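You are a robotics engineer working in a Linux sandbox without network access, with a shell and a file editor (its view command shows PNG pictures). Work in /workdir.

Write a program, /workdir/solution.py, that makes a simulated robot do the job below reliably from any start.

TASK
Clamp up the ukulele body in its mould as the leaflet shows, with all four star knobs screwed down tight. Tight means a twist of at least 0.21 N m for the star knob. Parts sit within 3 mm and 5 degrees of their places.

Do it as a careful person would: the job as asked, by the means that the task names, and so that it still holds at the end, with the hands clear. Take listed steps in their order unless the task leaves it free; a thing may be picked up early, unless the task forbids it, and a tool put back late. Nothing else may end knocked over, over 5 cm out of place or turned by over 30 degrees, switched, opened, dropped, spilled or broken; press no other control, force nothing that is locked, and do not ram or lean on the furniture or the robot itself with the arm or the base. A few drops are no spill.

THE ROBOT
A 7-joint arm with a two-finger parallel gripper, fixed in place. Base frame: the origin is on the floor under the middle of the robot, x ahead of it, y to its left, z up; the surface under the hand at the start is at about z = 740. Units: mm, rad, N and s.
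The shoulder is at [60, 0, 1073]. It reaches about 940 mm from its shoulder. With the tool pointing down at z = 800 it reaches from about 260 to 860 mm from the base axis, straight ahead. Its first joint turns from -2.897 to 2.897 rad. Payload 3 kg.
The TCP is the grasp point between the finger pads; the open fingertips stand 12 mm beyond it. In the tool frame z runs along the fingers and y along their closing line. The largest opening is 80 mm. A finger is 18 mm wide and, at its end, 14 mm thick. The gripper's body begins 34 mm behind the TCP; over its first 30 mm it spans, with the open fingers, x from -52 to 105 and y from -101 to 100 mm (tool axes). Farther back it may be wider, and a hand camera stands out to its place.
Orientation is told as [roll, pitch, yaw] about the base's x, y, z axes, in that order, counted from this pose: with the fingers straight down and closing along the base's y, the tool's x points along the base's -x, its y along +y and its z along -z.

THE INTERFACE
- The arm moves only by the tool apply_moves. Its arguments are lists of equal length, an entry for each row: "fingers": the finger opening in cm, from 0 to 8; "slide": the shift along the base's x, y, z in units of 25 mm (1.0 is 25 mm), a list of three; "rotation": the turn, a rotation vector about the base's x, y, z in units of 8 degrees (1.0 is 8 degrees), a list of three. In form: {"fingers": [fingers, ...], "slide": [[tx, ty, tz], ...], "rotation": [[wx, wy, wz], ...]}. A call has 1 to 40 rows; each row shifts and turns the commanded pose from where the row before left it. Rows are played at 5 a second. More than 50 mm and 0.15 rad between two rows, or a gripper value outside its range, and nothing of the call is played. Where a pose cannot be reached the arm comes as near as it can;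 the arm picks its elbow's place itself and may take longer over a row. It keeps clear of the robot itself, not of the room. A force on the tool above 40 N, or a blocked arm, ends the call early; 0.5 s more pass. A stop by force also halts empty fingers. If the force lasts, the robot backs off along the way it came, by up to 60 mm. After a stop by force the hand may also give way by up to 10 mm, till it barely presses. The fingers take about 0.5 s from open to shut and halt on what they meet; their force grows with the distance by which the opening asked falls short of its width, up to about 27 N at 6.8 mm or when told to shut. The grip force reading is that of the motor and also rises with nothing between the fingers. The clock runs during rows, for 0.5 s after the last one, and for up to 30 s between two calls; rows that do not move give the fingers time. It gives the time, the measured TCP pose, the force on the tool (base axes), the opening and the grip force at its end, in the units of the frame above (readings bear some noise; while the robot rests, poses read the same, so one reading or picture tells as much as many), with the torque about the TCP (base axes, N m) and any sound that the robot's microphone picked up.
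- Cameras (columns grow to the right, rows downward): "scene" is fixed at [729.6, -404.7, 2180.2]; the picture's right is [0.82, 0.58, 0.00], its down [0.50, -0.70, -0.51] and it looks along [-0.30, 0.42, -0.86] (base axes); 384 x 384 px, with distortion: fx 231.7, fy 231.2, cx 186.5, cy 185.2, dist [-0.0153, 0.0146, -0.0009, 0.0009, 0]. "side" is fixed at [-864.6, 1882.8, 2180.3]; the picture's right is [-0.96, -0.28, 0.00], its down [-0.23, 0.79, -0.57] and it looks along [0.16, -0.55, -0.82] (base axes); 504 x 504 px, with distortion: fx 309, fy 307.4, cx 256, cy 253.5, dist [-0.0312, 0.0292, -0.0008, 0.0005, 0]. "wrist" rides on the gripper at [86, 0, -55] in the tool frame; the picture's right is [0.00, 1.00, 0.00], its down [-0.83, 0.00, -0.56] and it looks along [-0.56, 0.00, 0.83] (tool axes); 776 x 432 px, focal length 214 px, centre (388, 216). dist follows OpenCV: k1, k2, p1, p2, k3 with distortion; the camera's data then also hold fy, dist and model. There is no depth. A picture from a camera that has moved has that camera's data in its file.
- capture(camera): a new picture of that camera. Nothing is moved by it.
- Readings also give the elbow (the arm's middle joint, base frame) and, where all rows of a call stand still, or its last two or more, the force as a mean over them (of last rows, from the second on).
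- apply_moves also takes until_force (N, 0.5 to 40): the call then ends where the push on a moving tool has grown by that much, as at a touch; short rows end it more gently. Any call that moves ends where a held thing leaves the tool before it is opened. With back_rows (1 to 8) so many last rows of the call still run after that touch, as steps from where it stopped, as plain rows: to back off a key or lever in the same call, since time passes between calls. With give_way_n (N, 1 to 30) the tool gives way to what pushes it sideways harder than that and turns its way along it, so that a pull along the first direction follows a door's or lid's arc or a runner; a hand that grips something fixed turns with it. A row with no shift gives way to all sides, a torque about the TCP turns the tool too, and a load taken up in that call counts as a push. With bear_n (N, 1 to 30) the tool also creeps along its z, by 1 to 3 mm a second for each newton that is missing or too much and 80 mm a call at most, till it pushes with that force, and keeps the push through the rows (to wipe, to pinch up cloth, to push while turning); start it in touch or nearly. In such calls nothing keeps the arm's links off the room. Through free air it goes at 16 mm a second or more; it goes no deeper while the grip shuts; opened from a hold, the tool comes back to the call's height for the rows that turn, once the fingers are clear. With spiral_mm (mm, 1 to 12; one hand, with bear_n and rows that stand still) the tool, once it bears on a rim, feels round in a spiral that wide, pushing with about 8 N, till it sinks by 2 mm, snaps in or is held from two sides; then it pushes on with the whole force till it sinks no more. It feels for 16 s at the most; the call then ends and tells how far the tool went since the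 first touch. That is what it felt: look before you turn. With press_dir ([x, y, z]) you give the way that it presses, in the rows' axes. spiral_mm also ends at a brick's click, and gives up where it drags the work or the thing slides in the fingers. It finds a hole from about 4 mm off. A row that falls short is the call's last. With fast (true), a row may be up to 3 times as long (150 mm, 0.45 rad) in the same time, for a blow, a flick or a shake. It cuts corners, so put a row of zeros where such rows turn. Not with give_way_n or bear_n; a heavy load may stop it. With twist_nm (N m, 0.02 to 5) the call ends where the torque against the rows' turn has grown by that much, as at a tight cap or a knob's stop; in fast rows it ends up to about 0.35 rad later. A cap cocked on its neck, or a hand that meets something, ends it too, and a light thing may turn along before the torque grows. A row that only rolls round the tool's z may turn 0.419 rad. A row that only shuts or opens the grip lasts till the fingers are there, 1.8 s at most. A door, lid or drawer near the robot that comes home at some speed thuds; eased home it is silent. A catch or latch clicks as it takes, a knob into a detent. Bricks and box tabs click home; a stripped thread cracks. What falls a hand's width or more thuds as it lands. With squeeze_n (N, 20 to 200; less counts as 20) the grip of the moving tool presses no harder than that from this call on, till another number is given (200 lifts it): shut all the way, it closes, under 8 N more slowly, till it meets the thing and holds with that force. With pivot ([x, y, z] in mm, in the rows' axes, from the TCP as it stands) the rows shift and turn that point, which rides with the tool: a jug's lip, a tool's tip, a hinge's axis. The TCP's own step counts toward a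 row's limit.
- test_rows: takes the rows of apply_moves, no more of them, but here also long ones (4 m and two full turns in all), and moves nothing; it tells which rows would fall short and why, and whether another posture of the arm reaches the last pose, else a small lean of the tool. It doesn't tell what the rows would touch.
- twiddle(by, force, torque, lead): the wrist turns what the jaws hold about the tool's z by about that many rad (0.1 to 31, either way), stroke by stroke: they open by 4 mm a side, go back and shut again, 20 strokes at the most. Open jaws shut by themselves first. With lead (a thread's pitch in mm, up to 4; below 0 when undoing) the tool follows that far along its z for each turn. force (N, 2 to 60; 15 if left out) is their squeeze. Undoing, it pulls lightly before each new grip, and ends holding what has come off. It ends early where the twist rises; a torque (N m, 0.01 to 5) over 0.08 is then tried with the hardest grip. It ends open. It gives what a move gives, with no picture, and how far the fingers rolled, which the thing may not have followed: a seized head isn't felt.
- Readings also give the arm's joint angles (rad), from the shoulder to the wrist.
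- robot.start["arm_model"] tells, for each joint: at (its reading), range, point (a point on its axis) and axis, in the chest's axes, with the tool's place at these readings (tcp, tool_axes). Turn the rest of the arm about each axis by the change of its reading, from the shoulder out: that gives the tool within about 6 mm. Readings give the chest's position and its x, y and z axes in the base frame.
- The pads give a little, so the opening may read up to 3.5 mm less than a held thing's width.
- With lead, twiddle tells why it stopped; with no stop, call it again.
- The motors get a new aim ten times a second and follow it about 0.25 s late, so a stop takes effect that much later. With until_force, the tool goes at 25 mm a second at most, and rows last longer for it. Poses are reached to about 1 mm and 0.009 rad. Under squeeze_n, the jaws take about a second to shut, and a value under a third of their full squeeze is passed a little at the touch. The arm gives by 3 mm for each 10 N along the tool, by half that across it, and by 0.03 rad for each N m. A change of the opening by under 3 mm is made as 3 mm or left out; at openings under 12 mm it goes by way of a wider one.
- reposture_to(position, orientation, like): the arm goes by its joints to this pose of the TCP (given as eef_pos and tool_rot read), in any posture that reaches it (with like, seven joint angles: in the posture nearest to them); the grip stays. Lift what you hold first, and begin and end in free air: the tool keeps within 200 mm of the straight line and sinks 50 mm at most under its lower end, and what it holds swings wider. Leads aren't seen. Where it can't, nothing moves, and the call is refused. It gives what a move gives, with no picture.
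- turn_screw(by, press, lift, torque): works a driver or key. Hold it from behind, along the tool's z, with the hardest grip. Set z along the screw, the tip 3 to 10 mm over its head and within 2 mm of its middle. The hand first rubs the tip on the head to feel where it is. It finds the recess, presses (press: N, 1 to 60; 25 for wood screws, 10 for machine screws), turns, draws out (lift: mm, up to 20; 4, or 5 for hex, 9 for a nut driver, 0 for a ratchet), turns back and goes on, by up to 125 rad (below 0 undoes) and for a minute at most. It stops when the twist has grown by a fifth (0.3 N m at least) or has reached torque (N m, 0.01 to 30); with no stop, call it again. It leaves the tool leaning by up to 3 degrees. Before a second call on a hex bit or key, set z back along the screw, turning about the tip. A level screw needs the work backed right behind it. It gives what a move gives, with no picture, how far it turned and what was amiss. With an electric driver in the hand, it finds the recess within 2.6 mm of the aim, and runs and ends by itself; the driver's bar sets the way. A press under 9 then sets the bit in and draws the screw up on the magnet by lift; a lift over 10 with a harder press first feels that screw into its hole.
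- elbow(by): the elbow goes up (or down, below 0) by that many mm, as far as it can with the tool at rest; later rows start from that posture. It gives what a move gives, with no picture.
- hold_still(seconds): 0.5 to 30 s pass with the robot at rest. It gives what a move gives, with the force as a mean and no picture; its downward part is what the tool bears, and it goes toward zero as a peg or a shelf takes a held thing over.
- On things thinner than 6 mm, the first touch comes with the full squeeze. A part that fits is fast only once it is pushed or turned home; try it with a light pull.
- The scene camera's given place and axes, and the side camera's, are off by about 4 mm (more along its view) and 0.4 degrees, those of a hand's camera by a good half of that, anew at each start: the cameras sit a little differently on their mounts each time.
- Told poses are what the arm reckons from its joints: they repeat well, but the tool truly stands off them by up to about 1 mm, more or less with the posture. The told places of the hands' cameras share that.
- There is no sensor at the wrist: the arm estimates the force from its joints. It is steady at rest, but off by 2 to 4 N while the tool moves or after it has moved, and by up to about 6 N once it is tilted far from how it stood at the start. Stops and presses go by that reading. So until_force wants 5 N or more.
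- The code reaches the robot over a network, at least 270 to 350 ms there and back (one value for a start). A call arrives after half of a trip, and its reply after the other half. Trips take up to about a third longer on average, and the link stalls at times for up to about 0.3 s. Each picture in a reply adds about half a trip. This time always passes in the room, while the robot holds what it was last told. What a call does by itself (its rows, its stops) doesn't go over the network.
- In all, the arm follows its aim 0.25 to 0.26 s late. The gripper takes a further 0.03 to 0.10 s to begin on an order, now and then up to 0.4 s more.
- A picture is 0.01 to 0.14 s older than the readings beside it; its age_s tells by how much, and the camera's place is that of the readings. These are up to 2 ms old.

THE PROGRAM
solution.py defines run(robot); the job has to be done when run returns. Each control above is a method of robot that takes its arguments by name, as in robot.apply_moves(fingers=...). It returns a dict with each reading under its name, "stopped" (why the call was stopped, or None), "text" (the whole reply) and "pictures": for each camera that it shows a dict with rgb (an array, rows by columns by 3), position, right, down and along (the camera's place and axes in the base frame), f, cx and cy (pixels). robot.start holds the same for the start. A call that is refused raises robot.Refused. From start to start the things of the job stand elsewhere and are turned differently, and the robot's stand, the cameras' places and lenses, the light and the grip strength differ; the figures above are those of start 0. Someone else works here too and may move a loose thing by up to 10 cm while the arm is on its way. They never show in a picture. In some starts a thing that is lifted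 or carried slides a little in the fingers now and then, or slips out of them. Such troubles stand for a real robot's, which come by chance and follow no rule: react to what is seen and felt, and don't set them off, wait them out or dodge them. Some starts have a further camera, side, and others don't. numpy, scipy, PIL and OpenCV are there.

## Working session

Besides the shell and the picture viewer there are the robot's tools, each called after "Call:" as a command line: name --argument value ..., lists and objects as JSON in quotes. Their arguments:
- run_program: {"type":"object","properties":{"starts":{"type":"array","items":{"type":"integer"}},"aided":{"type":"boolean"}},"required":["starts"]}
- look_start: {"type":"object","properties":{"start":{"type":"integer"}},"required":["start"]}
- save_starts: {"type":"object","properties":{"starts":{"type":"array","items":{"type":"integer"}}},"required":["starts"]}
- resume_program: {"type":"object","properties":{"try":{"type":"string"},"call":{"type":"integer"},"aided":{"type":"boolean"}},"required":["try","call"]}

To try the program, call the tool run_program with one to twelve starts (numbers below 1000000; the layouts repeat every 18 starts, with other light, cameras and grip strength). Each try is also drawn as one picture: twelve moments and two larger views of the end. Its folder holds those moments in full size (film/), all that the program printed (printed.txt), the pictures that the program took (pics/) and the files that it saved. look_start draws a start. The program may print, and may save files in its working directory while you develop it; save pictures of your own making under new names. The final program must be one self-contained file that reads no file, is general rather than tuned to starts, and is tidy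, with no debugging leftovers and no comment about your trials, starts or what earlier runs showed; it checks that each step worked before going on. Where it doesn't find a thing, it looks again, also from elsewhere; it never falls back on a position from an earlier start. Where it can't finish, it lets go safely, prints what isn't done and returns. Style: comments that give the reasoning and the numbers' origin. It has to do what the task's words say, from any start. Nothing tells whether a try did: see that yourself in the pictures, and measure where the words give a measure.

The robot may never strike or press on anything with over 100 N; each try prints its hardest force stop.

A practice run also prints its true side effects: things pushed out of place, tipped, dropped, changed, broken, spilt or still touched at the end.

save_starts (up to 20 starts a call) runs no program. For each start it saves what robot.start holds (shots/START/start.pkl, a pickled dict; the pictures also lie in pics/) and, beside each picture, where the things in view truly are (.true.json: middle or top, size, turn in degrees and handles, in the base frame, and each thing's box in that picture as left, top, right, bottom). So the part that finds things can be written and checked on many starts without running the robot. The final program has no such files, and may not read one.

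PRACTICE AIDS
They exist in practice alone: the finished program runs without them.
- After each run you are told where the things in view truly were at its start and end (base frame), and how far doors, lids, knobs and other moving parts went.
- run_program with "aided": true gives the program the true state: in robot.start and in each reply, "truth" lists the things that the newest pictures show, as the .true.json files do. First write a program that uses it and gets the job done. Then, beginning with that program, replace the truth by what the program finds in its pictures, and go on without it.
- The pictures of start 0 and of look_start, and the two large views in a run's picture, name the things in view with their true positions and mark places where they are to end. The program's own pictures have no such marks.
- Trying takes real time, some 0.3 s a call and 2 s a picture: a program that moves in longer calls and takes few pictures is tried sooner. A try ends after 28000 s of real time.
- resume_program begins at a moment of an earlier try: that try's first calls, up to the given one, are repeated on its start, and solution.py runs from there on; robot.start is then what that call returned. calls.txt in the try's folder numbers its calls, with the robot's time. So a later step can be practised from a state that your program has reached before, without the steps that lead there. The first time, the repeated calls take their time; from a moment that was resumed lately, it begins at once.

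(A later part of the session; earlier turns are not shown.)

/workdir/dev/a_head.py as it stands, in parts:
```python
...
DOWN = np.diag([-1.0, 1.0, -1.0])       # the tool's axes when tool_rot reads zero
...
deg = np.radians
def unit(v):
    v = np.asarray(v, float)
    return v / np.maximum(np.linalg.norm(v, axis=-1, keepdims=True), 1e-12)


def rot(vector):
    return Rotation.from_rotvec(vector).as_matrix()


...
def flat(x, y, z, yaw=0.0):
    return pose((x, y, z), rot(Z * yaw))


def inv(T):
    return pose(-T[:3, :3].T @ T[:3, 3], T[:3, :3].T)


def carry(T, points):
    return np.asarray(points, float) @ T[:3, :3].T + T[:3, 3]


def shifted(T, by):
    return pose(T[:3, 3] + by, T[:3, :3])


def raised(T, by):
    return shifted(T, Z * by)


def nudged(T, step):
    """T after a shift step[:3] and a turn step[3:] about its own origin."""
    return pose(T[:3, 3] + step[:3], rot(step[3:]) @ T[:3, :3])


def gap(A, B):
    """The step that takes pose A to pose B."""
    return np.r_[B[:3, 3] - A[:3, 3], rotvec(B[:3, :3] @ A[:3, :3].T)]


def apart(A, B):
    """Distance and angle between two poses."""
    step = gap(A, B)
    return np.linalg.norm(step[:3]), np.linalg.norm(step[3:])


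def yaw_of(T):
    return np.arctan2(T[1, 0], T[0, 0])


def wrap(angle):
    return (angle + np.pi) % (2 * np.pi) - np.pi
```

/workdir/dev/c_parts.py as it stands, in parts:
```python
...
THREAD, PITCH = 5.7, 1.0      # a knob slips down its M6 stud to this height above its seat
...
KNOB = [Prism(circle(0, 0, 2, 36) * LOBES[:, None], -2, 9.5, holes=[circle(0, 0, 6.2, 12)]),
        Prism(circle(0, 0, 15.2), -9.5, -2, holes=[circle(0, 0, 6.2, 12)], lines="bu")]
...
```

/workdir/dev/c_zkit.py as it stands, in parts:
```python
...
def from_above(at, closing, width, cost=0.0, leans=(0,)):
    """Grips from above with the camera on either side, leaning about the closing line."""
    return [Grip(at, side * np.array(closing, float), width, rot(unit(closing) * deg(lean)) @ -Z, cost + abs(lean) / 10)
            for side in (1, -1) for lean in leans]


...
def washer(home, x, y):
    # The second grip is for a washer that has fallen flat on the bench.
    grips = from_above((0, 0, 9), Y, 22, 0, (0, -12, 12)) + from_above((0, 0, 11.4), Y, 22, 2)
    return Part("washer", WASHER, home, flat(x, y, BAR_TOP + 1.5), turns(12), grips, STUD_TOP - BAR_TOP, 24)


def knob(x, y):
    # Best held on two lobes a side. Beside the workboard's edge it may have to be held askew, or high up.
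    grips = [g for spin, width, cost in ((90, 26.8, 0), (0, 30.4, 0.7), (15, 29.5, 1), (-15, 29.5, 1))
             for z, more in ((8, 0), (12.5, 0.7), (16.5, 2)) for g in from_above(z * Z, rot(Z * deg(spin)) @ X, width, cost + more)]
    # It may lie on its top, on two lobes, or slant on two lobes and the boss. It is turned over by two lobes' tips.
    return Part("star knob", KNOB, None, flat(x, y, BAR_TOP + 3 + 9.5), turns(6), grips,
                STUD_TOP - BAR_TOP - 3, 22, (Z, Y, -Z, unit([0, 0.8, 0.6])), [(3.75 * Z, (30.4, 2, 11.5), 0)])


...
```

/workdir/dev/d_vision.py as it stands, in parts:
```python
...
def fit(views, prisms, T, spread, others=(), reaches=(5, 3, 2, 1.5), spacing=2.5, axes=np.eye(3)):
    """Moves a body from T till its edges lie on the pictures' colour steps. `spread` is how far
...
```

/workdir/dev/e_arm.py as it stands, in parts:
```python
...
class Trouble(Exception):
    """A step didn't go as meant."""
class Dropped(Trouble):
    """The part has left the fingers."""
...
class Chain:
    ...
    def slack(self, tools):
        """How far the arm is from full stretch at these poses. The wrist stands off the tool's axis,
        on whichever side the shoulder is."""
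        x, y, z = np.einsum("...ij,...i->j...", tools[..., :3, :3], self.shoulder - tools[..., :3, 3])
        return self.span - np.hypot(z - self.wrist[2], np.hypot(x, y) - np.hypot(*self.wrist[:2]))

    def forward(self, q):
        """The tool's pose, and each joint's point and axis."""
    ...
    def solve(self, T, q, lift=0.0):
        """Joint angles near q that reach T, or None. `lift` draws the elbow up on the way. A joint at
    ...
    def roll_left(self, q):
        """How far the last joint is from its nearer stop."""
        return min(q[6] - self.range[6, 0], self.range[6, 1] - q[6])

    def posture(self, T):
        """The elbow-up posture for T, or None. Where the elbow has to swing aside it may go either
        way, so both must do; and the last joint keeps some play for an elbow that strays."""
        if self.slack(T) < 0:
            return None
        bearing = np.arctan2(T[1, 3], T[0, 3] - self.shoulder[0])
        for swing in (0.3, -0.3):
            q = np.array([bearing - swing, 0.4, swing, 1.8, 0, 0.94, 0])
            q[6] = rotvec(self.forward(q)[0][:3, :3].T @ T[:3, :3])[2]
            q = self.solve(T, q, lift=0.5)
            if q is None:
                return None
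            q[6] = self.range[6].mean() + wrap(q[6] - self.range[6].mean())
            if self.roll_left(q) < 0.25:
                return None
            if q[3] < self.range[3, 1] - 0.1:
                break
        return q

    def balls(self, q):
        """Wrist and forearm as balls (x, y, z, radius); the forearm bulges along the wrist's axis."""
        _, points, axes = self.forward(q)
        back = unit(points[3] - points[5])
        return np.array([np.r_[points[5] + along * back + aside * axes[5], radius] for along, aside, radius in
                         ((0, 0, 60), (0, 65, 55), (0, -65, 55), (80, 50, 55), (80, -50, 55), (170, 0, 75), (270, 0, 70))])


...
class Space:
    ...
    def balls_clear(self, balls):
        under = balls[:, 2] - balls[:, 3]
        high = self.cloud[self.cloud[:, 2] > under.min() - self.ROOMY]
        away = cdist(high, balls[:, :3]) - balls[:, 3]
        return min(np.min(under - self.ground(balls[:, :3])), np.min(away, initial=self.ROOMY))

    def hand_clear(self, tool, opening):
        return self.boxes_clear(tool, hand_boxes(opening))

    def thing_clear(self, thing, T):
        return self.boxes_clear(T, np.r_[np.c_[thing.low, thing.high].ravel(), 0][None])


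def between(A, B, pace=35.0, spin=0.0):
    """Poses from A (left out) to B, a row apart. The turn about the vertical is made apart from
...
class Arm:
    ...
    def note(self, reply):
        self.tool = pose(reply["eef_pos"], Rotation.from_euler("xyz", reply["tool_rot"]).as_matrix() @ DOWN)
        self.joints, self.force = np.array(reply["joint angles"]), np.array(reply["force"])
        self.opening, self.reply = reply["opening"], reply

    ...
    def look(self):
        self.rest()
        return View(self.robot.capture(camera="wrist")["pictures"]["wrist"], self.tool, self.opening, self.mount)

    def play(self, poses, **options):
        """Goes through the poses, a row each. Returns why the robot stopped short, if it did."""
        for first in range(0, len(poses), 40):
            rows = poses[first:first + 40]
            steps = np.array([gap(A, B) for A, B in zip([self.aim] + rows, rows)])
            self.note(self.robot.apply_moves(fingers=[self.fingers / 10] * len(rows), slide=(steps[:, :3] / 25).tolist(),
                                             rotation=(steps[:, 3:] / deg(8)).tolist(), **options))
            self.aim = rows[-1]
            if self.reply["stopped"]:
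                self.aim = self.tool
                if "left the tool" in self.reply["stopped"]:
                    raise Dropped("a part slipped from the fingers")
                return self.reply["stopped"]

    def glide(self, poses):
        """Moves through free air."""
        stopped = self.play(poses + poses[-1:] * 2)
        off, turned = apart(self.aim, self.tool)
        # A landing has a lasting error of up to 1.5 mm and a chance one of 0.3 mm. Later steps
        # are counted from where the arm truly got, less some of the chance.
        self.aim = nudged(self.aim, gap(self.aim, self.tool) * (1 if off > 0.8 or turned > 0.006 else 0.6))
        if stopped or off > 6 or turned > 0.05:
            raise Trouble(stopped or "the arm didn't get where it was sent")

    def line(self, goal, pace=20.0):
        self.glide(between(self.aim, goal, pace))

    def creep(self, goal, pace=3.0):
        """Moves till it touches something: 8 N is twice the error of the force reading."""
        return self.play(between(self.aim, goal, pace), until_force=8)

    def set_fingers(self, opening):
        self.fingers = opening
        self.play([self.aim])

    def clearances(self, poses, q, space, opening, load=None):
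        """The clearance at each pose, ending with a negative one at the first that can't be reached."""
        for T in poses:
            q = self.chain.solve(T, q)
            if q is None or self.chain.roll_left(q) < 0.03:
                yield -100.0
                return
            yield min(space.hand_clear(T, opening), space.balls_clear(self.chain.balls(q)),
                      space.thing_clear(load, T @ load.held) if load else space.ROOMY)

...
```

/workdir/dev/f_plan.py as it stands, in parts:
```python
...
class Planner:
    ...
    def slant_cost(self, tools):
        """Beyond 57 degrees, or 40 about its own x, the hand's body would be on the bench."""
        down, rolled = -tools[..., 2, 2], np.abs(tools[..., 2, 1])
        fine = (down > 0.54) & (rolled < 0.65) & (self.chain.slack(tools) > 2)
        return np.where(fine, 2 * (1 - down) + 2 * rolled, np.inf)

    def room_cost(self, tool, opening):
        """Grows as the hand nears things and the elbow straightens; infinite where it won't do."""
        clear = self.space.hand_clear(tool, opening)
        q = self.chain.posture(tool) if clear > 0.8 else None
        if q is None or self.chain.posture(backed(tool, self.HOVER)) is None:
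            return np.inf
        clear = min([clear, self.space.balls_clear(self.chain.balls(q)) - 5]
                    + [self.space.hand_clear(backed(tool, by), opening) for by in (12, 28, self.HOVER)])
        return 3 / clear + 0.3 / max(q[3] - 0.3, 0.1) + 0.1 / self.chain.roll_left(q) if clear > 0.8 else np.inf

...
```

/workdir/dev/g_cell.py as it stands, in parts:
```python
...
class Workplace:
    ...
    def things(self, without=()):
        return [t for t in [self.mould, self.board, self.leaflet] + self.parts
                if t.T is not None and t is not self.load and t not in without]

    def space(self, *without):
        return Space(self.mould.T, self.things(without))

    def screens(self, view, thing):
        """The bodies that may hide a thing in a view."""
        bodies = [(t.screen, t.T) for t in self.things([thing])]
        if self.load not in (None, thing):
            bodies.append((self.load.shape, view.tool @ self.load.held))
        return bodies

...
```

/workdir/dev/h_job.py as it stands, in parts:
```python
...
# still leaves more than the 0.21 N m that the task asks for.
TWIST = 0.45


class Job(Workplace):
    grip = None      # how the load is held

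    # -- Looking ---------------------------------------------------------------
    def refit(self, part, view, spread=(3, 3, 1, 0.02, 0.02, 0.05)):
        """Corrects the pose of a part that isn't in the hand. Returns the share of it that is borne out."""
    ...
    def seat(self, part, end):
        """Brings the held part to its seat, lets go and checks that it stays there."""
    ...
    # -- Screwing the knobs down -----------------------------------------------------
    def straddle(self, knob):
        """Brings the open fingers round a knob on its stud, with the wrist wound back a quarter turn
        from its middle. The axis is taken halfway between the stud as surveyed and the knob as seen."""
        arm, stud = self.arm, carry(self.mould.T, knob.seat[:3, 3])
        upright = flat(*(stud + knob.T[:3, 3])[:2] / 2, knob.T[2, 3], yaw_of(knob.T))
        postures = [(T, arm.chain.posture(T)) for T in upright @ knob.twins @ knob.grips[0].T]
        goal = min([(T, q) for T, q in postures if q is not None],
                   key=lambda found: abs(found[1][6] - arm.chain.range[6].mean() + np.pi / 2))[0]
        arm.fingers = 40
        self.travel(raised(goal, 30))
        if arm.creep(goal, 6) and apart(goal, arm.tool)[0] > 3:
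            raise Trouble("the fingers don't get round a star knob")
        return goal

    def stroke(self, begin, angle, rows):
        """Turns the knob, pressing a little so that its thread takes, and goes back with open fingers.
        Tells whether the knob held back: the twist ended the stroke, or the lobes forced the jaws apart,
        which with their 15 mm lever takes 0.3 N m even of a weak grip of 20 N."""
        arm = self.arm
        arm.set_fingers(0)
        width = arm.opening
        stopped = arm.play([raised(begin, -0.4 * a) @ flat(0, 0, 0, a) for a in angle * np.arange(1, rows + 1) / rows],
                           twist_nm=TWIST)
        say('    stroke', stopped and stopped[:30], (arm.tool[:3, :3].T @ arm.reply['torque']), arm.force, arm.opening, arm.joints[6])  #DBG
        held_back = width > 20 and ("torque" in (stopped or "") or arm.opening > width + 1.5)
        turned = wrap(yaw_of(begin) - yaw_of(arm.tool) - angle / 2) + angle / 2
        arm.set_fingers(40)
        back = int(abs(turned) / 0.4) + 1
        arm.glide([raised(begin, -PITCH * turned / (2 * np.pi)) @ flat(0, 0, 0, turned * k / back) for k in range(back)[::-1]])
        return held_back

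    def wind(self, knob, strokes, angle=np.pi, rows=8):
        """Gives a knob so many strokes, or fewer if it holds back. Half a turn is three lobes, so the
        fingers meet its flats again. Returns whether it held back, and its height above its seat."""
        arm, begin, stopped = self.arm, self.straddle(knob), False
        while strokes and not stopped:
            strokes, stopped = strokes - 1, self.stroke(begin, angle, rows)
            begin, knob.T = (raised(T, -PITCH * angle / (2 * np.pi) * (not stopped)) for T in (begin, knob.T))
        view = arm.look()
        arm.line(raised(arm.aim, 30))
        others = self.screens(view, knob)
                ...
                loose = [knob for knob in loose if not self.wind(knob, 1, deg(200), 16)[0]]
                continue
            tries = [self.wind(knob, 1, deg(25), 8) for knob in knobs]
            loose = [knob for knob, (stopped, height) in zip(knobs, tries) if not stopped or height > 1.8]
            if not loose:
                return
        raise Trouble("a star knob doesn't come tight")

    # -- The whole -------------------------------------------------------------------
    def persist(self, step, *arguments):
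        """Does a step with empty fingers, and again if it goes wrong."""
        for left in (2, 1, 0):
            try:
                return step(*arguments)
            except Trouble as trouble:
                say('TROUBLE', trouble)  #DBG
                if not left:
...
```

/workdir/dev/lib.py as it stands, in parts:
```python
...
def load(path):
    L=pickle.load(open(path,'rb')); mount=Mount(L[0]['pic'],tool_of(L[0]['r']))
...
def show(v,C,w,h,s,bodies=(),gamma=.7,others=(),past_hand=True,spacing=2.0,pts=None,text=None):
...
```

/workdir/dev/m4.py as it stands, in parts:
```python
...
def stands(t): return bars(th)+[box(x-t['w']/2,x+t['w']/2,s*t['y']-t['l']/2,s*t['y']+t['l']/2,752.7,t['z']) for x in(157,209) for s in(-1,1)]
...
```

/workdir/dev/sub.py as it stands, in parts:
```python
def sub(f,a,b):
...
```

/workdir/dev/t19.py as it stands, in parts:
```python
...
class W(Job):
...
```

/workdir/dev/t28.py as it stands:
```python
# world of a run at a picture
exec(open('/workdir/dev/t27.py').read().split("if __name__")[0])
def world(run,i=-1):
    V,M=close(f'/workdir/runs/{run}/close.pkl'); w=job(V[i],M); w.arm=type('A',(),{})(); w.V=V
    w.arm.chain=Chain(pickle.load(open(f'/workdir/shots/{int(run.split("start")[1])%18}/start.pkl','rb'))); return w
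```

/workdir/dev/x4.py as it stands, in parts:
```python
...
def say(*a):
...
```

```bash
cd /workdir; sed -n '176,190p;218,236p' runs/025_start10/log.txt | cut -c1-250; cat > dev/t32.py <<'E'
exec(open('/workdir/dev/t28.py').read())
for run in ('025_start10',):
    w=world(run)
    for i,v in enumerate(w.V):
        if i>=144: print(i+1,v.q,carry(inv(w.mould.T),v.tool[:3,3]).round(),v.tool[:3,2].round(2))
E
python3 dev/t32.py
```

```text
[146 c472 1219s]   set down None [ 0.8 -1.3  2.2] [ 0.31  0.59  1.19 -0.31 -0.03  0.09]
[147 c476 1220s]   refit tail block [-0.21  0.67  0.74  0.14 -0.08 -0.06] 0.96
[147 c476 1222s] plan tail block stops 1 cost 4.46 grip [-10.71   0.     2.43] [0. 1. 0.] tilt [54. 36.]
[147 c476 1222s]   unwind [ 0.99  0.33 -0.63  2.55 -0.37  0.15 -1.85] [ 0.4   0.27 -0.11  2.5  -0.87  0.26 -1.48] 9.13
[147 c477 1223s]   unwound [ 0.38  0.27 -0.09  2.49 -0.87  0.27 -1.48] [ 0.    0.3   0.5   0.08  0.02 -0.27]
[147 c479 1225s]   unwind [-1.23  1.2   0.99  2.21 -2.88 -0.14 -1.96] [-0.13  0.33  0.18  2.53  1.94  0.76  0.29] 120.64
[148 c481 1226s]   refit tail block [ 0.06 -0.72  0.91  0.07 -0.21  0.27] 0.92
[148 c484 1228s]   gripped 13.8 [ 0.5 -2.2  0.6] [ 0.19 -0.36 -0.21 -0.11 -0.04 -0.06]
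[148 c486 1230s]   unwind [-1.13  1.22  1.    2.17 -2.78 -0.1  -2.01] [-0.05  0.37  0.19  2.46  1.99  0.72  0.32] 119.45
[149 c490 1239s]   held [ 1.07 -0.02 -0.32] [-0.03  0.7  -0.12] 0.92 13.8
[149 c492 1241s]   set down None [0.4 0.4 4.9] [ 0.33 -0.32  0.58  0.14  0.03  0.02]
[150 c496 1243s]   refit tail block [-0.5  -0.29  0.57 -0.01  0.34  0.64] 0.91
[150 c496 1244s] plan tail block stops 0 cost 1.46 grip [ 0.  -4.5 26.5] [-1. -0. -0.] tilt [0. 0.]
[151 c499 1246s]   refit tail block [ 0.18 -0.08  1.03 -0.23 -0.32 -1.18] 0.97
[151 c502 1248s]   gripped 35.4 [ 1.5 -0.2  1. ] [-0.01  0.12  0.26  0.12  0.03  0.15]
[164 c564 1364s] plan waist spreader stops 1 cost 4.21 grip [ 1.76  0.   14.43] [-0. -1. -0.] tilt [54. 36.]
[165 c568 1368s]   refit waist spreader [ 0.53 -0.66 -0.06  0.18 -0.05  3.  ] 0.98
[165 c571 1370s]   gripped 18.5 [-1.3 -1.9 -0.2] [-0.09  0.25 -0.76  0.21  0.08  0.02]
[166 c576 1377s]   held [ 0.45  0.03 -1.38] [ 0.   -0.63 -0.24] 0.91 18.5
[166 c578 1378s]   set down None [-0.1 -2.3  3. ] [ 0.47 -0.31  0.93  0.33  0.03  0.13]
[167 c582 1380s]   refit waist spreader [ 0.64  0.29  0.26 -0.01  0.2   0.1 ] 0.95
[167 c582 1381s] plan waist spreader stops 0 cost 1.24 grip [ 0.  0. 12.] [0. 1. 0.] tilt [0. 0.]
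[167 c582 1384s] TROUBLE no clear way for the arm 23.4 [ -25.   -296.85  815.  ] 2.412, -1.522, -0.347, 0.258] | elbow: [281.2, -107.1, 1288.2] | chest position: [-0.0, 0.1, 1073.0] | chest axes: [[1.0, 0.0, 0.0], [0.0, 1.0, 0.0], [0.0, 0.0, 1.0]]
[167 c582 1384s] plan waist spreader stops 0 cost 1.24 grip [ 0.  0. 12.] [0. 1. 0.] tilt [0. 0.]
[167 c582 1387s] TROUBLE no clear way for the arm 23.4 [ -25.   -296.85  815.  ] 2.412, -1.522, -0.347, 0.258] | elbow: [281.2, -107.1, 1288.2] | chest position: [-0.0, 0.1, 1073.0] | chest axes: [[1.0, 0.0, 0.0], [0.0, 1.0, 0.0], [0.0, 0.0, 1.0]]
[167 c582 1388s] plan waist spreader stops 0 cost 1.24 grip [ 0.  0. 12.] [0. 1. 0.] tilt [0. 0.]
[167 c582 1391s] TROUBLE no clear way for the arm 23.4 [ -25.   -296.85  815.  ] 2.412, -1.522, -0.347, 0.258] | elbow: [281.2, -107.1, 1288.2] | chest position: [-0.0, 0.1, 1073.0] | chest axes: [[1.0, 0.0, 0.0], [0.0, 1.0, 0.0], [0.0, 0.0, 1.0]]
[167 c582 1391s] plan waist spreader stops 0 cost 1.24 grip [ 0.  0. 12.] [0. 1. 0.] tilt [0. 0.]
[167 c582 1394s] TROUBLE no clear way for the arm 23.4 [ -25.   -296.85  815.  ] 2.412, -1.522, -0.347, 0.258] | elbow: [281.2, -107.1, 1288.2] | chest position: [-0.0, 0.1, 1073.0] | chest axes: [[1.0, 0.0, 0.0], [0.0, 1.0, 0.0], [0.0, 0.0, 1.0]]
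[167 c582 1394s] plan waist spreader stops 0 cost 1.24 grip [ 0.  0. 12.] [0. 1. 0.] tilt [0. 0.]
[167 c582 1397s] TROUBLE no clear way for the arm 23.4 [ -25.   -296.85  815.  ] 2.412, -1.522, -0.347, 0.258] | elbow: [281.2, -107.1, 1288.2] | chest position: [-0.0, 0.1, 1073.0] | chest axes: [[1.0, 0.0, 0.0], [0.0, 1.0, 0.0], [0.0, 0.0, 1.0]]
[167 c582 1398s] plan waist spreader stops 0 cost 1.24 grip [ 0.  0. 12.] [0. 1. 0.] tilt [0. 0.]
[167 c582 1401s] TROUBLE no clear way for the arm 23.4 [ -25.   -296.85  815.  ] 2.412, -1.522, -0.347, 0.258] | elbow: [281.2, -107.1, 1288.2] | chest position: [-0.0, 0.1, 1073.0] | chest axes: [[1.0, 0.0, 0.0], [0.0, 1.0, 0.0], [0.0, 0.0, 1.0]]
[167 c582 1401s] plan waist spreader stops 0 cost 1.24 grip [ 0.  0. 12.] [0. 1. 0.] tilt [0. 0.]
145 [ 0.71  0.84 -0.24  1.49  0.56  0.83 -1.75] [ 265. -224.  819.] [-0.07  0.22 -0.97]
146 [ 0.93  0.39 -0.59  2.52 -0.33  0.1  -1.89] [   0. -289.  813.] [ 0.27 -0.15 -0.95]
147 [ 0.99  0.33 -0.63  2.55 -0.37  0.15 -1.85] [  -3. -275.  827.] [ 0.25 -0.16 -0.95]
148 [-1.23  1.2   0.99  2.21 -2.88 -0.14 -1.96] [ -42. -300.  810.] [ 0.4   0.7  -0.59]
149 [ 0.21  0.61  0.04  1.88  0.13  1.26 -2.97] [   8. -297.  809.] [-0.59  0.   -0.81]
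150 [ 0.19  0.67  0.04  1.76  0.12  1.34 -2.97] [  26. -316.  816.] [-0.6  0.  -0.8]
151 [ 0.53  0.23 -0.22  2.43  0.12  0.48 -1.37] [  -3. -294.  854.] [-0.  0. -1.]
152 [ 0.93  0.12  0.21  2.52 -0.06  0.51 -1.17] [ -0.  99. 875.] [ 0. -0. -1.]
153 [ 1.01  0.26  0.12  2.51 -0.08  0.38 -1.16] [ -0. 100. 823.] [-0.   -0.01 -1.  ]
154 [ 0.99  0.16  0.15  2.51 -0.05  0.47 -1.18] [  0. 101. 858.] [-0.   -0.01 -1.  ]
155 [ 0.5   0.93 -0.03  1.34  0.03  0.87 -2.13] [ 267. -285.  807.] [ 0. -0. -1.]
156 [ 0.69  0.37 -0.36  2.46  0.38  0.35 -1.05] [ -24. -296.  800.] [ 0.  0. -1.]
157 [ 0.7   0.33 -0.38  2.46  0.33  0.4  -1.02] [ -23. -297.  816.] [-0.01  0.   -1.  ]
158 [ 0.64  0.34 -0.53  2.55  1.9   0.79  0.49] [ -57. -307.  808.] [ 0.35  0.61 -0.71]
159 [ 0.77  0.31 -0.5   2.23  0.18  0.95 -0.13] [ -15. -299.  873.] [-0.29 -0.08 -0.95]
160 [ 0.73  0.2  -0.43  2.4  -0.11  0.68 -0.78] [ -26. -301.  872.] [-0.07 -0.18 -0.98]
161 [ 0.81  0.22 -0.55  2.38  0.41  0.74  0.56] [ -19. -289.  872.] [-0.16  0.12 -0.98]
162 [ 0.53  0.95 -0.35  1.35  0.23  1.68 -0.14] [  55. -338.  809.] [-0.68 -0.19 -0.7 ]
163 [ 0.04  0.55  0.08  1.9   0.41  1.38 -2.72] [   2. -303.  856.] [-0.61  0.36 -0.71]
164 [ 0.04  0.56  0.08  1.85  0.38  1.36 -2.71] [  11. -327.  858.] [-0.58  0.34 -0.74]
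165 [ 0.31  0.23 -0.24  2.61  2.    0.83  0.37] [ -52. -297.  833.] [ 0.45  0.67 -0.59]
166 [-0.52  0.64  0.43  2.39 -1.41 -0.34  0.18] [  -1. -291.  809.] [ 0.29  0.51 -0.81]
167 [-0.59  0.61  0.44  2.41 -1.52 -0.35  0.26] [ -25. -297.  815.] [ 0.29  0.51 -0.81]
```

```bash
cd /workdir; cp -r dev /tmp/dev_bak_ctx5; cat dev/sub.py; cat > /tmp/e1.py <<'E'
exec(open('/workdir/dev/sub.py').read())
s=open('/workdir/dev/e_arm.py').read()
a=s.index("    def clearances(self, poses")
s=s[:a]+'''    def follows(self, poses, q, needed, space, load):
        """The posture after following the poses from q, if each is in reach and as clear as needed."""
        for T, least in zip(poses, np.broadcast_to(needed, len(poses))):
            q = self.chain.solve(T, q)
            if q is None or self.chain.roll_left(q) < 0.03 or self.clearance(T, q, space, load) < least:
                return None
        return q

    def clearance(self, T, q, space, load):
        return min(space.hand_clear(T, max(self.opening, self.fingers)), space.balls_clear(self.chain.balls(q)),
                   space.thing_clear(load, T @ load.held) if load else space.ROOMY)

    def routes(self, goal, end, space, load):
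        """Ways to the goal, lowest first, that go straight up, across and straight down: the rows up, the
        posture after them, the two ends of the way across, the rows down and the clearance that these need."""
        start = self.aim
        at_start, at_goal = self.clearance(start, self.joints, space, load), self.clearance(goal, end, space, load)
        for least, rise in itertools.product((6, 0.5), (0, 25, 55, 90, 140, 210)):
            A, B = (raised(T, max(start[2, 3], goal[2, 3]) + rise - T[2, 3]) for T in (start, goal))
            up = between(start, A)
            q = self.follows(up, self.joints, min(least, at_start - 1), space, load)
            if q is not None:
                yield up, q, B, between(B, goal), min(least, at_goal - 1)

    def by_rows(self, goal, end, space, load, inwards):
        """Rows to the goal, with the way across clear by 12 mm and bowed towards the robot by `inwards`,
        and the posture that they end in."""
        for (up, q, B, down, needed), spin in itertools.product(self.routes(goal, end, space, load), (0, 2 * np.pi)):
            across = between(up[-1], B, spin=spin)
            bow = inwards * np.sin(np.pi * np.arange(1, len(across) + 1) / len(across))
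            across = [shifted(T, -by * unit(T[:3, 3] * [1, 1, 0])) for T, by in zip(across, bow)]
            across = [T for a, b in zip(up[-1:] + across, across) for T in between(a, b, 40)]
            last = self.follows(across + down, q, [12] * (len(across) - 1) + [needed] * (len(down) + 1), space, load)
            if last is not None:
                return up + across + down, last
        return None, None

    def by_joints(self, goal, end, space, load):
        """Goes to the goal, across by the joints, if that way is clear. Tells whether it was."""
        for up, q, B, down, needed in self.routes(goal, end, space, load):
            over = self.follows(between(goal, B), end, needed, space, load)
            if over is None:
                continue
            postures = np.linspace(q, over, int(np.abs(over - q).max() / 0.06) + 2)
            way = [self.chain.forward(posture)[0] for posture in postures]
            # The robot would seek a way of its own if this one strayed by 200 mm or sank by 50.
            points = np.array([T[:3, 3] for T in way])
            strays = cdist(points, np.linspace(points[0], points[-1], 30)).min(1).max()
            if (strays < 150 and points[:, 2].min() > B[2, 3] - 35
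                    and all(self.clearance(T, posture, space, load) > 15 for T, posture in zip(way, postures))):
                say('  hop', q, over, strays)  #DBG
                self.glide(up)
                try:
                    self.note(self.robot.reposture_to(position=B[:3, 3].tolist(), like=over.tolist(),
                                                      orientation=Rotation.from_matrix(B[:3, :3] @ DOWN).as_euler("xyz").tolist()))
                except self.robot.Refused as refusal:
                    say('  REFUSED', refusal)  #DBG
                    return False
                say('  hopped', self.joints - over, gap(B, self.tool) * DEG)  #DBG
                self.aim = B
                self.landed(self.halted())
                self.glide(down)
                return True
        return False

    def travel(self, goal, space, load=None):
        """Goes to the goal by a clear way, and tells whether there was one. In rows the robot picks its own
        elbow and wrist, which wind up from move to move. Where they would end far from the posture that
        the plans expect, or can't follow, it goes by its joints."""
        end = self.chain.posture(goal)
        if end is None:
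            return False
        rows, last = self.by_rows(goal, end, space, load, 0)
        if (rows is None or np.abs(last - end).max() > 0.7) and self.by_joints(goal, end, space, load):
            return True
        # A bow leads round the leaflet, or round the robot's own base.
        for inwards in (0, 130, -80):
            rows, _ = self.by_rows(goal, end, space, load, inwards)
            if rows:
                self.glide(rows)
                return True
        return False
'''
open('/workdir/dev/e_arm.py','w').write(s)
sub('e_arm.py','''            self.aim = rows[-1]
            if self.reply["stopped"]:
                self.aim = self.tool
                if "left the tool" in self.reply["stopped"]:
                    raise Dropped("a part slipped from the fingers")
                return self.reply["stopped"]

    def glide(self, poses):
        """Moves through free air."""
        stopped = self.play(poses + poses[-1:] * 2)
        off, turned = apart(self.aim, self.tool)
''','''            self.aim = rows[-1]
            if self.reply["stopped"]:
                return self.halted()

    def halted(self):
        """Why the last call was stopped, if it was. The robot's aim is then where it stands."""
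        stopped = self.reply["stopped"]
        if stopped:
            self.aim = self.tool
            if "left the tool" in stopped:
                raise Dropped("a part slipped from the fingers")
        return stopped

    def glide(self, poses):
        """Moves through free air."""
        self.landed(self.play(poses + poses[-1:] * 2))

    def landed(self, stopped):
        off, turned = apart(self.aim, self.tool)
''')
sub('e_arm.py','''        """The elbow-up posture for T, or None. Where the elbow has to swing aside it may go either
        way, so both must do; and the last joint keeps some play for an elbow that strays."""''',
'''        """The elbow-up posture for T, or None. Where the elbow has to swing aside it may go either way, so
        both must do, and not by over a radian. The last joint keeps some play for an elbow that strays."""''')
sub('e_arm.py','''            if self.roll_left(q) < 0.25:
                return None
            if q[3] < self.range[3, 1] - 0.1:
                break
        return q
''','''            if self.roll_left(q) < 0.25 or self.fold_left(q) < 0.03 and abs(q[2]) > 1:
                return None
            if self.fold_left(q) > 0.1:
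                break
        return q
''')
sub('e_arm.py','''    def posture(self, T):''','''    def fold_left(self, q):
        """How far the elbow is from being folded up to its stop."""
        return self.range[3, 1] - q[3]

    def posture(self, T):''')
sub('f_plan.py','''        return 3 / clear + 0.3 / max(q[3] - 0.3, 0.1) + 0.1 / self.chain.roll_left(q) if clear > 0.8 else np.inf''',
'''        joints = 0.3 / max(q[3] - 0.3, 0.1) + 0.1 / self.chain.fold_left(q) + 0.2 / self.chain.roll_left(q) + 0.5 * abs(q[4])
        return 3 / clear + joints if clear > 0.8 else np.inf''')
sub('f_plan.py','"""Grows as the hand nears things and the elbow straightens; infinite where it won\'t do."""','"""Grows as the hand nears things and the joints their ends; infinite where it won\'t do."""')
sub('f_plan.py','''        """Beyond 57 degrees, or 40 about its own x, the hand's body would be on the bench."""
        down, rolled = -tools[..., 2, 2], np.abs(tools[..., 2, 1])
        fine = (down > 0.54) & (rolled < 0.65) & (self.chain.slack(tools) > 2)
        return np.where(fine, 2 * (1 - down) + 2 * rolled, np.inf)''','''        """Beyond 57 degrees, or 40 about its own x, the hand's body would be on the bench. Leaning out
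        of the arm's plane takes much turning of the wrist."""
        down, rolled = -tools[..., 2, 2], np.abs(tools[..., 2, 1])
        aside = np.abs(np.sum(tools[..., :3, 2] * unit(np.cross(Z, tools[..., :3, 3] - self.chain.shoulder)), -1))
        fine = (down > 0.54) & (rolled < 0.65) & (self.chain.slack(tools) > 2)
        return np.where(fine, 2 * (1 - down) + 2 * rolled + 0.5 * aside, np.inf)''')
sub('c_zkit.py','''    # The second grip is for a washer that has fallen flat on the bench.
    grips = from_above((0, 0, 9), Y, 22, 0, (0, -12, 12)) + from_above((0, 0, 11.4), Y, 22, 2)''','''    # The second grip is for a washer that has fallen flat on the bench.
    grips = from_above((0, 0, 9), Y, 22, 0, (0, -18, 18)) + from_above((0, 0, 11.4), Y, 22, 2)''')
sub('c_zkit.py','''for z, more in ((8, 0), (12.5, 0.7), (16.5, 2)) for g in from_above(z * Z, rot(Z * deg(spin)) @ X, width, cost + more)]
''','''for z, more in ((8, 0), (12.5, 0.7), (16.5, 2)) for g in from_above(z * Z, rot(Z * deg(spin)) @ X, width, cost + more)]
    grips += from_above(8 * Z, Y, 26.8, 0, (-24, 24))
''')
s=open('/workdir/dev/h_job.py').read()
a=s.index("    def straddle(self"); b=s.index("    # -- The whole")
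s=s[:a]+'''    def straddle(self, knob):
        """Brings the open fingers round a knob on its stud, where the joints have most room for a stroke.
        Returns that pose and the lobes that a stroke may pass. Near the base the elbow folds too far for an
        upright hand, so it leans, and then turns less far."""
        arm, chain, stud = self.arm, self.arm.chain, carry(self.mould.T, knob.seat[:3, 3])
        # The axis is taken halfway between the stud as surveyed and the knob as seen.
        upright = flat(*(stud + knob.T[:3, 3])[:2] / 2, knob.T[2, 3], yaw_of(knob.T))

        def room(T, lobes):
            postures = [chain.posture(screwed(T, angle)) for angle in np.linspace(0, LOBE * lobes + deg(20), 2 * lobes + 3)]
            return min(-1 if q is None else min(chain.roll_left(q), 10 * chain.fold_left(q)) for q in postures)

        for lean, lobes in ((0, 3), (24, 2), (24, 1)):
            poses = [upright @ twin @ grip.T for twin in knob.twins for grip in from_above(8 * Z, Y, 26.8, 0, {lean, -lean})[::2]]
            goal = max([T for T in poses if T[2, 0] > -0.01], key=lambda T: room(T, lobes))      # camera up
            if room(goal, lobes) > 0.4:
                break
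        arm.fingers = 40
        self.travel(raised(goal, 30))
        if arm.creep(goal, 6) and apart(goal, arm.tool)[0] > 3:
            raise Trouble("the fingers don't get round a star knob")
        return goal, lobes

    def stroke(self, begin, angle, step):
        """Turns the knob, pressing a little so that its thread takes, and goes back with open fingers.
        Tells whether the knob held back: the twist ended the stroke, or the lobes forced the jaws apart,
        which with their 15 mm lever takes 0.3 N m even of a weak grip of 20 N."""
        arm = self.arm
        most = 0.4 if begin[2, 2] < -0.999 else 0.14      # what a row may turn
        arm.set_fingers(0)
        width = arm.opening
        angles = np.linspace(0, angle, int(angle / min(step, most)) + 2)[1:]
        stopped = arm.play([raised(screwed(begin, a), -0.25 * a) for a in angles], twist_nm=TWIST)
        say('    stroke', stopped and stopped[:30], np.array(arm.reply['torque']), arm.force, arm.opening, arm.joints[[2, 3, 6]])  #DBG
        held_back = width > 20 and ("torque" in (stopped or "") or arm.opening > width + 1.5)
        turned = wrap(yaw_of(begin @ inv(arm.tool)) - angle / 2) + angle / 2
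        arm.set_fingers(40)
        arm.glide([raised(screwed(begin, a), PITCH * (a - turned) / (2 * np.pi))
                   for a in np.linspace(turned, 0, int(abs(turned) / most) + 2)[1:]])
        return held_back

    def wind(self, knob, lobes, beyond=0.0, step=0.4):
        """Turns a knob on by so many lobes, or till it holds back; after whole lobes the fingers meet its flats
        again. A last stroke may go `beyond` that. Returns whether it held back, and its height above its seat."""
        arm, (begin, most), stopped = self.arm, self.straddle(knob), False
        strokes = [LOBE * min(most, lobes - done) for done in range(0, max(lobes, 1), most)]
        strokes[-1] += beyond
        for angle in strokes:
            stopped = self.stroke(begin, angle, step)
            if stopped:
                break
            begin, knob.T = (raised(T, -PITCH * angle / (2 * np.pi)) for T in (begin, knob.T))
        view = arm.look()
        arm.line(raised(arm.aim, 30))
        others = self.screens(view, knob)
        # It may have stayed behind, if its thread didn't take at once.
        T, share = max((fit([view], KNOB, knob.T @ flat(0, 0, z, deg(spin)), (1, 1, 2, 0.01, 0.01, 0.2), others,
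                            (6, 4, 2.5, 1.5), 1.2) for spin in (0, 15, 30, 45) for z in (0, 2.5)),
                       key=lambda found: found[1])
        say('  knob', gap(self.mould.T @ knob.seat, T) * DEG, share)  #DBG
        if share < 0.55:
            raise Trouble("a star knob isn't to be seen on its stud")
        knob.T = T
        return stopped, T[2, 3] - knob.seat[2, 3]

    def run_down(self, knob):
        """Spins a knob down to just above its washer. Any further and it would lever the bar about
        the soundboard's edge, lifting the other end above the start of the thread."""
        height = knob.T[2, 3] - knob.seat[2, 3]
        for _ in range(6):
            if height < 2.2:
                return
            _, height = self.wind(knob, int(np.clip(round(6 * (height - 1.7) / PITCH), 3, 18)))
        raise Trouble("a star knob doesn't run down its thread")

    def tighten(self):
        """Goes crosswise round the knobs, half a turn at a time, till each has held back. Then each must
        hold back a short slow stroke as well, and be seen down on its washer. Both strokes end between
        two flats, where slipping jaws show."""
        knobs = [self.parts[k] for k in (-4, -1, -3, -2)]
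        loose = knobs
        for _ in range(14):
            if loose:
                loose = [knob for knob in loose if not self.wind(knob, 3, deg(20), 0.22)[0]]
                continue
            tries = [self.wind(knob, 0, deg(25), 0.06) for knob in knobs]
            loose = [knob for knob, (stopped, height) in zip(knobs, tries) if not stopped or height > 1.8]
            if not loose:
                return
        raise Trouble("a star knob doesn't come tight")

'''+s[b:]
s=s.replace('''TWIST = 0.45
''','''TWIST = 0.45
LOBE = np.pi / 3


def screwed(T, angle):
    """A pose turned clockwise about the vertical through it, and sunk as a thread takes it."""
    return nudged(T, np.r_[0, 0, -PITCH * angle / (2 * np.pi), 0, 0, -angle])
''')
open('/workdir/dev/h_job.py','w').write(s)
E
python3 /tmp/e1.py; cd /workdir; (python3 dev/t19.py 0 3 8 12 16 17 1 2 4 &  python3 dev/t19.py 5 6 7 9 10 11 13 14 15; wait)
```

```text
def sub(f,a,b):
    f='/workdir/dev/'+f; s=open(f).read(); assert s.count(a)==1,(f,s.count(a),a); open(f,'w').write(s.replace(a,b))
5  tail b:2 c10.5 t[1 0] 72s; medium:0 c5.6 t[0 0] 1s;
6  tail b:0 c6.1 t[12 12] 1s; medium:0 c5.6 t[0 0] 1s; star k:0 c5.1 t[25 24] 0s;
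0  bent s:0 c6.4 t[0 0] 0s; neck b:2 c9.3 t[0 0] 61s; tail b:2 c10.4 t[0 0] 64s; waist :2 c13.2 t[36 54] 5s; medium:0 c5.6 t[0 0] 1s; washer:0 c6.0 t[18 18] 1s; washer:0 c6.1 t[18 18] 1s; star k:0 c5.6 t[24 24] 1s; star k:1 c7.8 t[36  1] 5s; star k:1 c10.9 t[19 36] 11s;
3  tail b:2 c11.3 t[36 36] 49s; medium:0 c5.6 t[0 0] 1s; washer:0 c5.9 t[18 18] 0s; washer:0 c6.3 t[18 18] 1s; star k:0 c7.0 t[0 0] 2s;
7  neck b:2 c10.7 t[18 18] 102s; tail b:2 c11.0 t[0 0] 62s; medium:0 c5.6 t[0 0] 1s; clamp :None c4.4 t[19 19] 12s;
8  tail b:0 c8.4 t[24 24] 1s; medium:0 c5.6 t[0 0] 1s; clamp :None c3.4 t[8 8] 14s; washer:0 c5.9 t[18 18] 1s; washer:0 c6.3 t[18 18] 1s; star k:3 c22.5 t[36 36] 45s; star k:0 c7.0 t[0 0] 1s; star k:0 c4.9 t[53  0] 1s; star k:2 c13.5 t[5 1] 12s;
12  bent s:0 c5.9 t[0 0] 0s; medium:0 c5.6 t[0 0] 1s; washer:0 c6.1 t[18 18] 1s; washer:0 c5.9 t[18 18] 1s; star k:0 c5.8 t[24 24] 1s; star k:0 c5.7 t[24 24] 1s;
16  medium:0 c5.6 t[0 0] 1s; washer:0 c5.1 t[0 0] 1s;
9  waist :2 c12.1 t[36 54] 4s; medium:0 c5.6 t[0 0] 1s; star k:0 c5.5 t[24 24] 0s; star k:2 c17.2 t[54 36] 29s;
17  medium:0 c5.5 t[0 0] 1s; washer:0 c4.8 t[0 0] 1s; star k:1 c8.4 t[36  1] 5s;
10  waist :3 c14.5 t[0 0] 20s; medium:0 c5.6 t[0 0] 1s; star k:1 c7.8 t[4 1] 6s;
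11  waist :None c4.6 t[15 15] 11s; medium:0 c5.6 t[0 0] 1s; star k:1 c7.9 t[18 19] 3s;
1  tail b:2 c11.9 t[36 36] 53s; medium:0 c5.6 t[0 0] 1s; star k:0 c5.5 t[24 24] 0s; star k:1 c8.7 t[36  1] 7s;
13  waist :NONE 3s; medium:0 c5.9 t[0 0] 0s; washer:0 c5.6 t[18 18] 0s; star k:1 c10.4 t[15 37] 16s; star k:None c6.3 t[32 32] 3s;
2  tail b:0 c6.9 t[12 12] 1s; waist :None c7.8 t[45 45] 7s; medium:0 c5.6 t[0 0] 1s;
4  tail b:0 c6.0 t[24 24] 0s; medium:0 c5.6 t[0 0] 1s; star k:0 c6.8 t[24 24] 0s; star k:None c8.2 t[48 24] 3s;
14  tail b:2 c12.4 t[36 36] 45s; medium:0 c5.6 t[0 0] 1s; clamp :1 c7.0 t[0 0] 3s; star k:0 c5.3 t[24 24] 0s;
15  medium:0 c5.6 t[0 0] 1s; star k:1 c11.0 t[31 37] 4s;
```

```bash
cd /workdir; python3 -m cProfile -s tottime dev/t19.py 5 2>&1 | head -30 | cut -c1-150
```

```text
5  tail b:2 c10.5 t[1 0] 65s; medium:0 c5.6 t[0 0] 1s;
         37692143 function calls (37675023 primitive calls) in 75.635 seconds

   Ordered by: internal time

   ncalls  tottime  percall  cumtime  percall filename:lineno(function)
    15419   18.877    0.001   22.136    0.001 e_arm.py:150(boxes_clear)
   115572    6.641    0.000    7.956    0.000 e_arm.py:37(forward)
     8332    5.904    0.001   39.660    0.005 e_arm.py:49(solve)
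   112259    3.169    0.000   11.170    0.000 a_head.py:28(rotvec)
   112267    2.419    0.000    4.980    0.000 numeric.py:2373(isclose)
  1053109    2.418    0.000    2.418    0.000 {method 'reduce' of 'numpy.ufunc' objects}
   170908    2.264    0.000    3.085    0.000 _index_tricks_impl.py:344(__getitem__)
   129769    2.205    0.000    7.500    0.000 numeric.py:1556(cross)
   778908    1.845    0.000    2.875    0.000 numeric.py:1420(normalize_axis_tuple)
   798240    1.676    0.000    2.304    0.000 _twodim_base_impl.py:176(eye)
   155509    1.449    0.000    2.922    0.000 _linalg.py:557(inv)
   389331    1.309    0.000    4.782    0.000 numeric.py:1482(moveaxis)
     3313    1.144    0.000    2.462    0.001 e_arm.py:162(balls_clear)
    30111    1.001    0.000    1.001    0.000 {built-in method numpy._core._multiarray_umath.c_einsum}
     3326    0.967    0.000    0.967    0.000 {built-in method scipy.spatial._distance_pybind.cdist_euclidean}
   461316    0.830    0.000    2.208    0.000 fromnumeric.py:89(_wrapreduction_any_all)
   147027    0.626    0.000    1.132    0.000 _linalg.py:2623(norm)
    18752    0.603    0.000    2.454    0.000 e_arm.py:144(over_ground)
   112259    0.593    0.000    1.166    0.000 _linalg.py:2380(det)
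       21    0.582    0.028    3.834    0.183 c_zkit.py:23(all_round)
   103927    0.554    0.000   12.050    0.000 a_head.py:71(gap)
  2464877    0.526    0.000    0.526    0.000 {built-in method builtins.isinstance}
    22065    0.501    0.000    1.557    0.000 e_arm.py:127(ground)
   721298    0.483    0.000    0.483    0.000 {built-in method numpy.array}
```

```bash
cd /workdir; cat > /tmp/a.py <<'E'
exec(open('/workdir/dev/t19.py').read().split("if __name__")[0])
w=W(5)
for t in w.things(): print(t.name,len(t.skin),end='; ')
print([len(p.holds) for p in w.parts])
E
python3 /tmp/a.py; sed -n 1,60p runs/025_start10/log.txt | cut -c1-200 | grep -v unw | head -40
```

```text
m 6190; b 17295; l 15852; bent side 1547; bent side 1533; neck block 302; tail block 220; waist spreader 366; long brace 307; short brace 201; medium brace 229; soundboard 1758; clamp bar 703; clamp bar 703; washer 60; washer 60; washer 60; washer 60; star knob 138; star knob 138; star knob 138; [6, 6, 2564, 2788, 1266, 638, 1390, 1350, 8, 482, 482, 8, 8, 8, 8, 956, 956, 956, 956]
[6 c18 28s] mould [323.62 352.37  -0.  ] 45.06 0.95
[10 c30 97s] guesses [('neck', 0.97), ('wais', 0.88), ('neck', 0.63), ('tail', 0.51), ('wais', 0.5), ('wais', 0.48), ('neck', 0.47), ('wais', 0.44)]
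[10 c30 97s] found neck block 0.97 at [ 205.1 -379.1  777.2] up [0. 0. 1.] x [ 0.75 -0.66  0.  ]
[10 c30 97s] found waist spreader 0.88 at [ 262.  -261.6  749.3] up [-0.  1.  0.] x [-0.23  0.97 -0.  ]
[10 c30 112s] closer look [ 153.01 -115.8   759.7 ]
[12 c36 122s] guesses [('tail', -0.28), ('tail', -0.37), ('tail', -0.61), ('tail', -0.76)]
[12 c36 134s] guesses [('tail', 0.39), ('tail', 0.35), ('tail', 0.23), ('tail', 0.19), ('tail', 0.13), ('tail', 0.12), ('tail', 0.12), ('tail', -0.23)]
[12 c36 150s] closer look [ 124.72 -121.42  770.6 ]
[14 c42 159s] guesses [('tail', 0.33), ('tail', 0.24), ('tail', -0.26), ('tail', -0.29)]
[14 c42 166s] guesses [('tail', 0.39), ('tail', 0.34), ('tail', 0.33), ('tail', 0.02), ('tail', -0.02), ('tail', -0.08), ('tail', -0.18), ('tail', -0.32)]
[14 c42 178s] closer look [136.06 -98.81 770.6 ]
[16 c48 186s] guesses [('tail', 0.39), ('tail', 0.39), ('tail', 0.27), ('tail', 0.2)]
[16 c48 195s] guesses [('tail', 0.38), ('tail', 0.37), ('tail', 0.36), ('tail', 0.34), ('tail', 0.25), ('tail', -0.12), ('tail', -0.18), ('tail', -0.23)]
[16 c48 209s] closer look [ 161.26 -327.94  770.6 ]
[18 c54 217s] guesses [('tail', -0.27), ('tail', -0.29), ('tail', -0.35), ('tail', -0.43)]
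[18 c54 226s] guesses [('tail', -0.16), ('tail', -0.19), ('tail', -0.2), ('tail', -0.21), ('tail', -0.23), ('tail', -0.24), ('tail', -0.27), ('tail', -0.29)]
[22 c66 272s] guesses [('star', 0.94), ('star', 0.89), ('star', 0.89), ('star', 0.83), ('star', 0.57), ('star', 0.55), ('star', 0.54), ('star', 0.51)]
[22 c66 272s] found star knob 0.94 at [143.3 451.4 762.2] up [0. 0. 1.] x [ 0.96 -0.27  0.  ]
[22 c66 272s] found star knob 0.89 at [ -4.1 428.4 762.2] up [0. 0. 1.] x [ 0.97 -0.26  0.  ]
[22 c66 272s] found star knob 0.89 at [-98.4 402.2 762.2] up [0. 0. 1.] x [ 0.94 -0.35  0.  ]
[22 c66 272s] found star knob 0.83 at [ 57.3 472.2 751.9] up [0.  0.8 0.6] x [-1.    0.03  0.  ]
[25 c75 296s] guesses [('tail', 0.31), ('tail', 0.3), ('tail', 0.26), ('tail', 0.26), ('tail', 0.26), ('tail', 0.22), ('tail', 0.2), ('tail', 0.2)]
[25 c75 301s] closer look [ -41.61 -477.19  757.9 ]
[27 c81 310s] guesses [('tail', 0.3), ('tail', 0.23), ('tail', 0.19), ('tail', 0.12)]
[27 c81 315s] guesses [('tail', 0.44), ('tail', 0.4), ('tail', 0.4), ('tail', 0.39), ('tail', 0.38), ('tail', 0.37), ('tail', 0.31), ('tail', 0.29)]
[27 c81 318s] closer look [  14.96 -477.26  757.9 ]
[29 c87 327s] guesses [('tail', 0.33), ('tail', 0.22), ('tail', 0.19), ('tail', 0.16)]
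[29 c87 332s] guesses [('tail', 0.37), ('tail', 0.36), ('tail', 0.36), ('tail', 0.35), ('tail', 0.33), ('tail', 0.32), ('tail', 0.28), ('tail', 0.14)]
[32 c96 351s] guesses [('tail', 0.38), ('tail', 0.37), ('tail', 0.35), ('tail', 0.34), ('tail', 0.28), ('tail', 0.21), ('tail', 0.2), ('tail', 0.19)]
[32 c96 355s] closer look [-160.34 -254.83  757.9 ]
[34 c102 364s] guesses [('tail', 0.47), ('tail', 0.4), ('tail', 0.35), ('tail', -0.21)]
[34 c102 373s] guesses [('tail', 0.52), ('tail', 0.51), ('tail', 0.48), ('tail', 0.48), ('tail', 0.46), ('tail', 0.46), ('tail', 0.46), ('tail', 0.44)]
[34 c102 377s] closer look [-177.39 -328.35  747.  ]
[36 c108 386s] guesses [('tail', 0.41), ('tail', 0.37), ('tail', 0.35), ('tail', 0.09)]
[36 c108 393s] guesses [('tail', 0.57), ('tail', 0.52), ('tail', 0.5), ('tail', 0.49), ('tail', 0.45), ('tail', 0.44), ('tail', 0.43), ('tail', 0.4)]
[39 c117 408s] guesses [('tail', 0.42), ('tail', 0.36), ('tail', 0.36), ('tail', 0.34), ('tail', 0.34), ('tail', 0.34), ('tail', 0.2), ('tail', 0.15)]
[39 c117 412s] closer look [-168.86 -125.94  757.9 ]
[41 c123 422s] guesses [('tail', 0.45), ('tail', 0.33), ('tail', 0.2), ('tail', 0.11)]
[41 c123 429s] guesses [('tail', 0.57), ('tail', 0.53), ('tail', 0.48), ('tail', 0.46), ('tail', 0.46), ('tail', 0.44), ('tail', 0.39), ('tail', 0.39)]
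[41 c123 432s] closer look [-168.93 -188.16  757.9 ]
```

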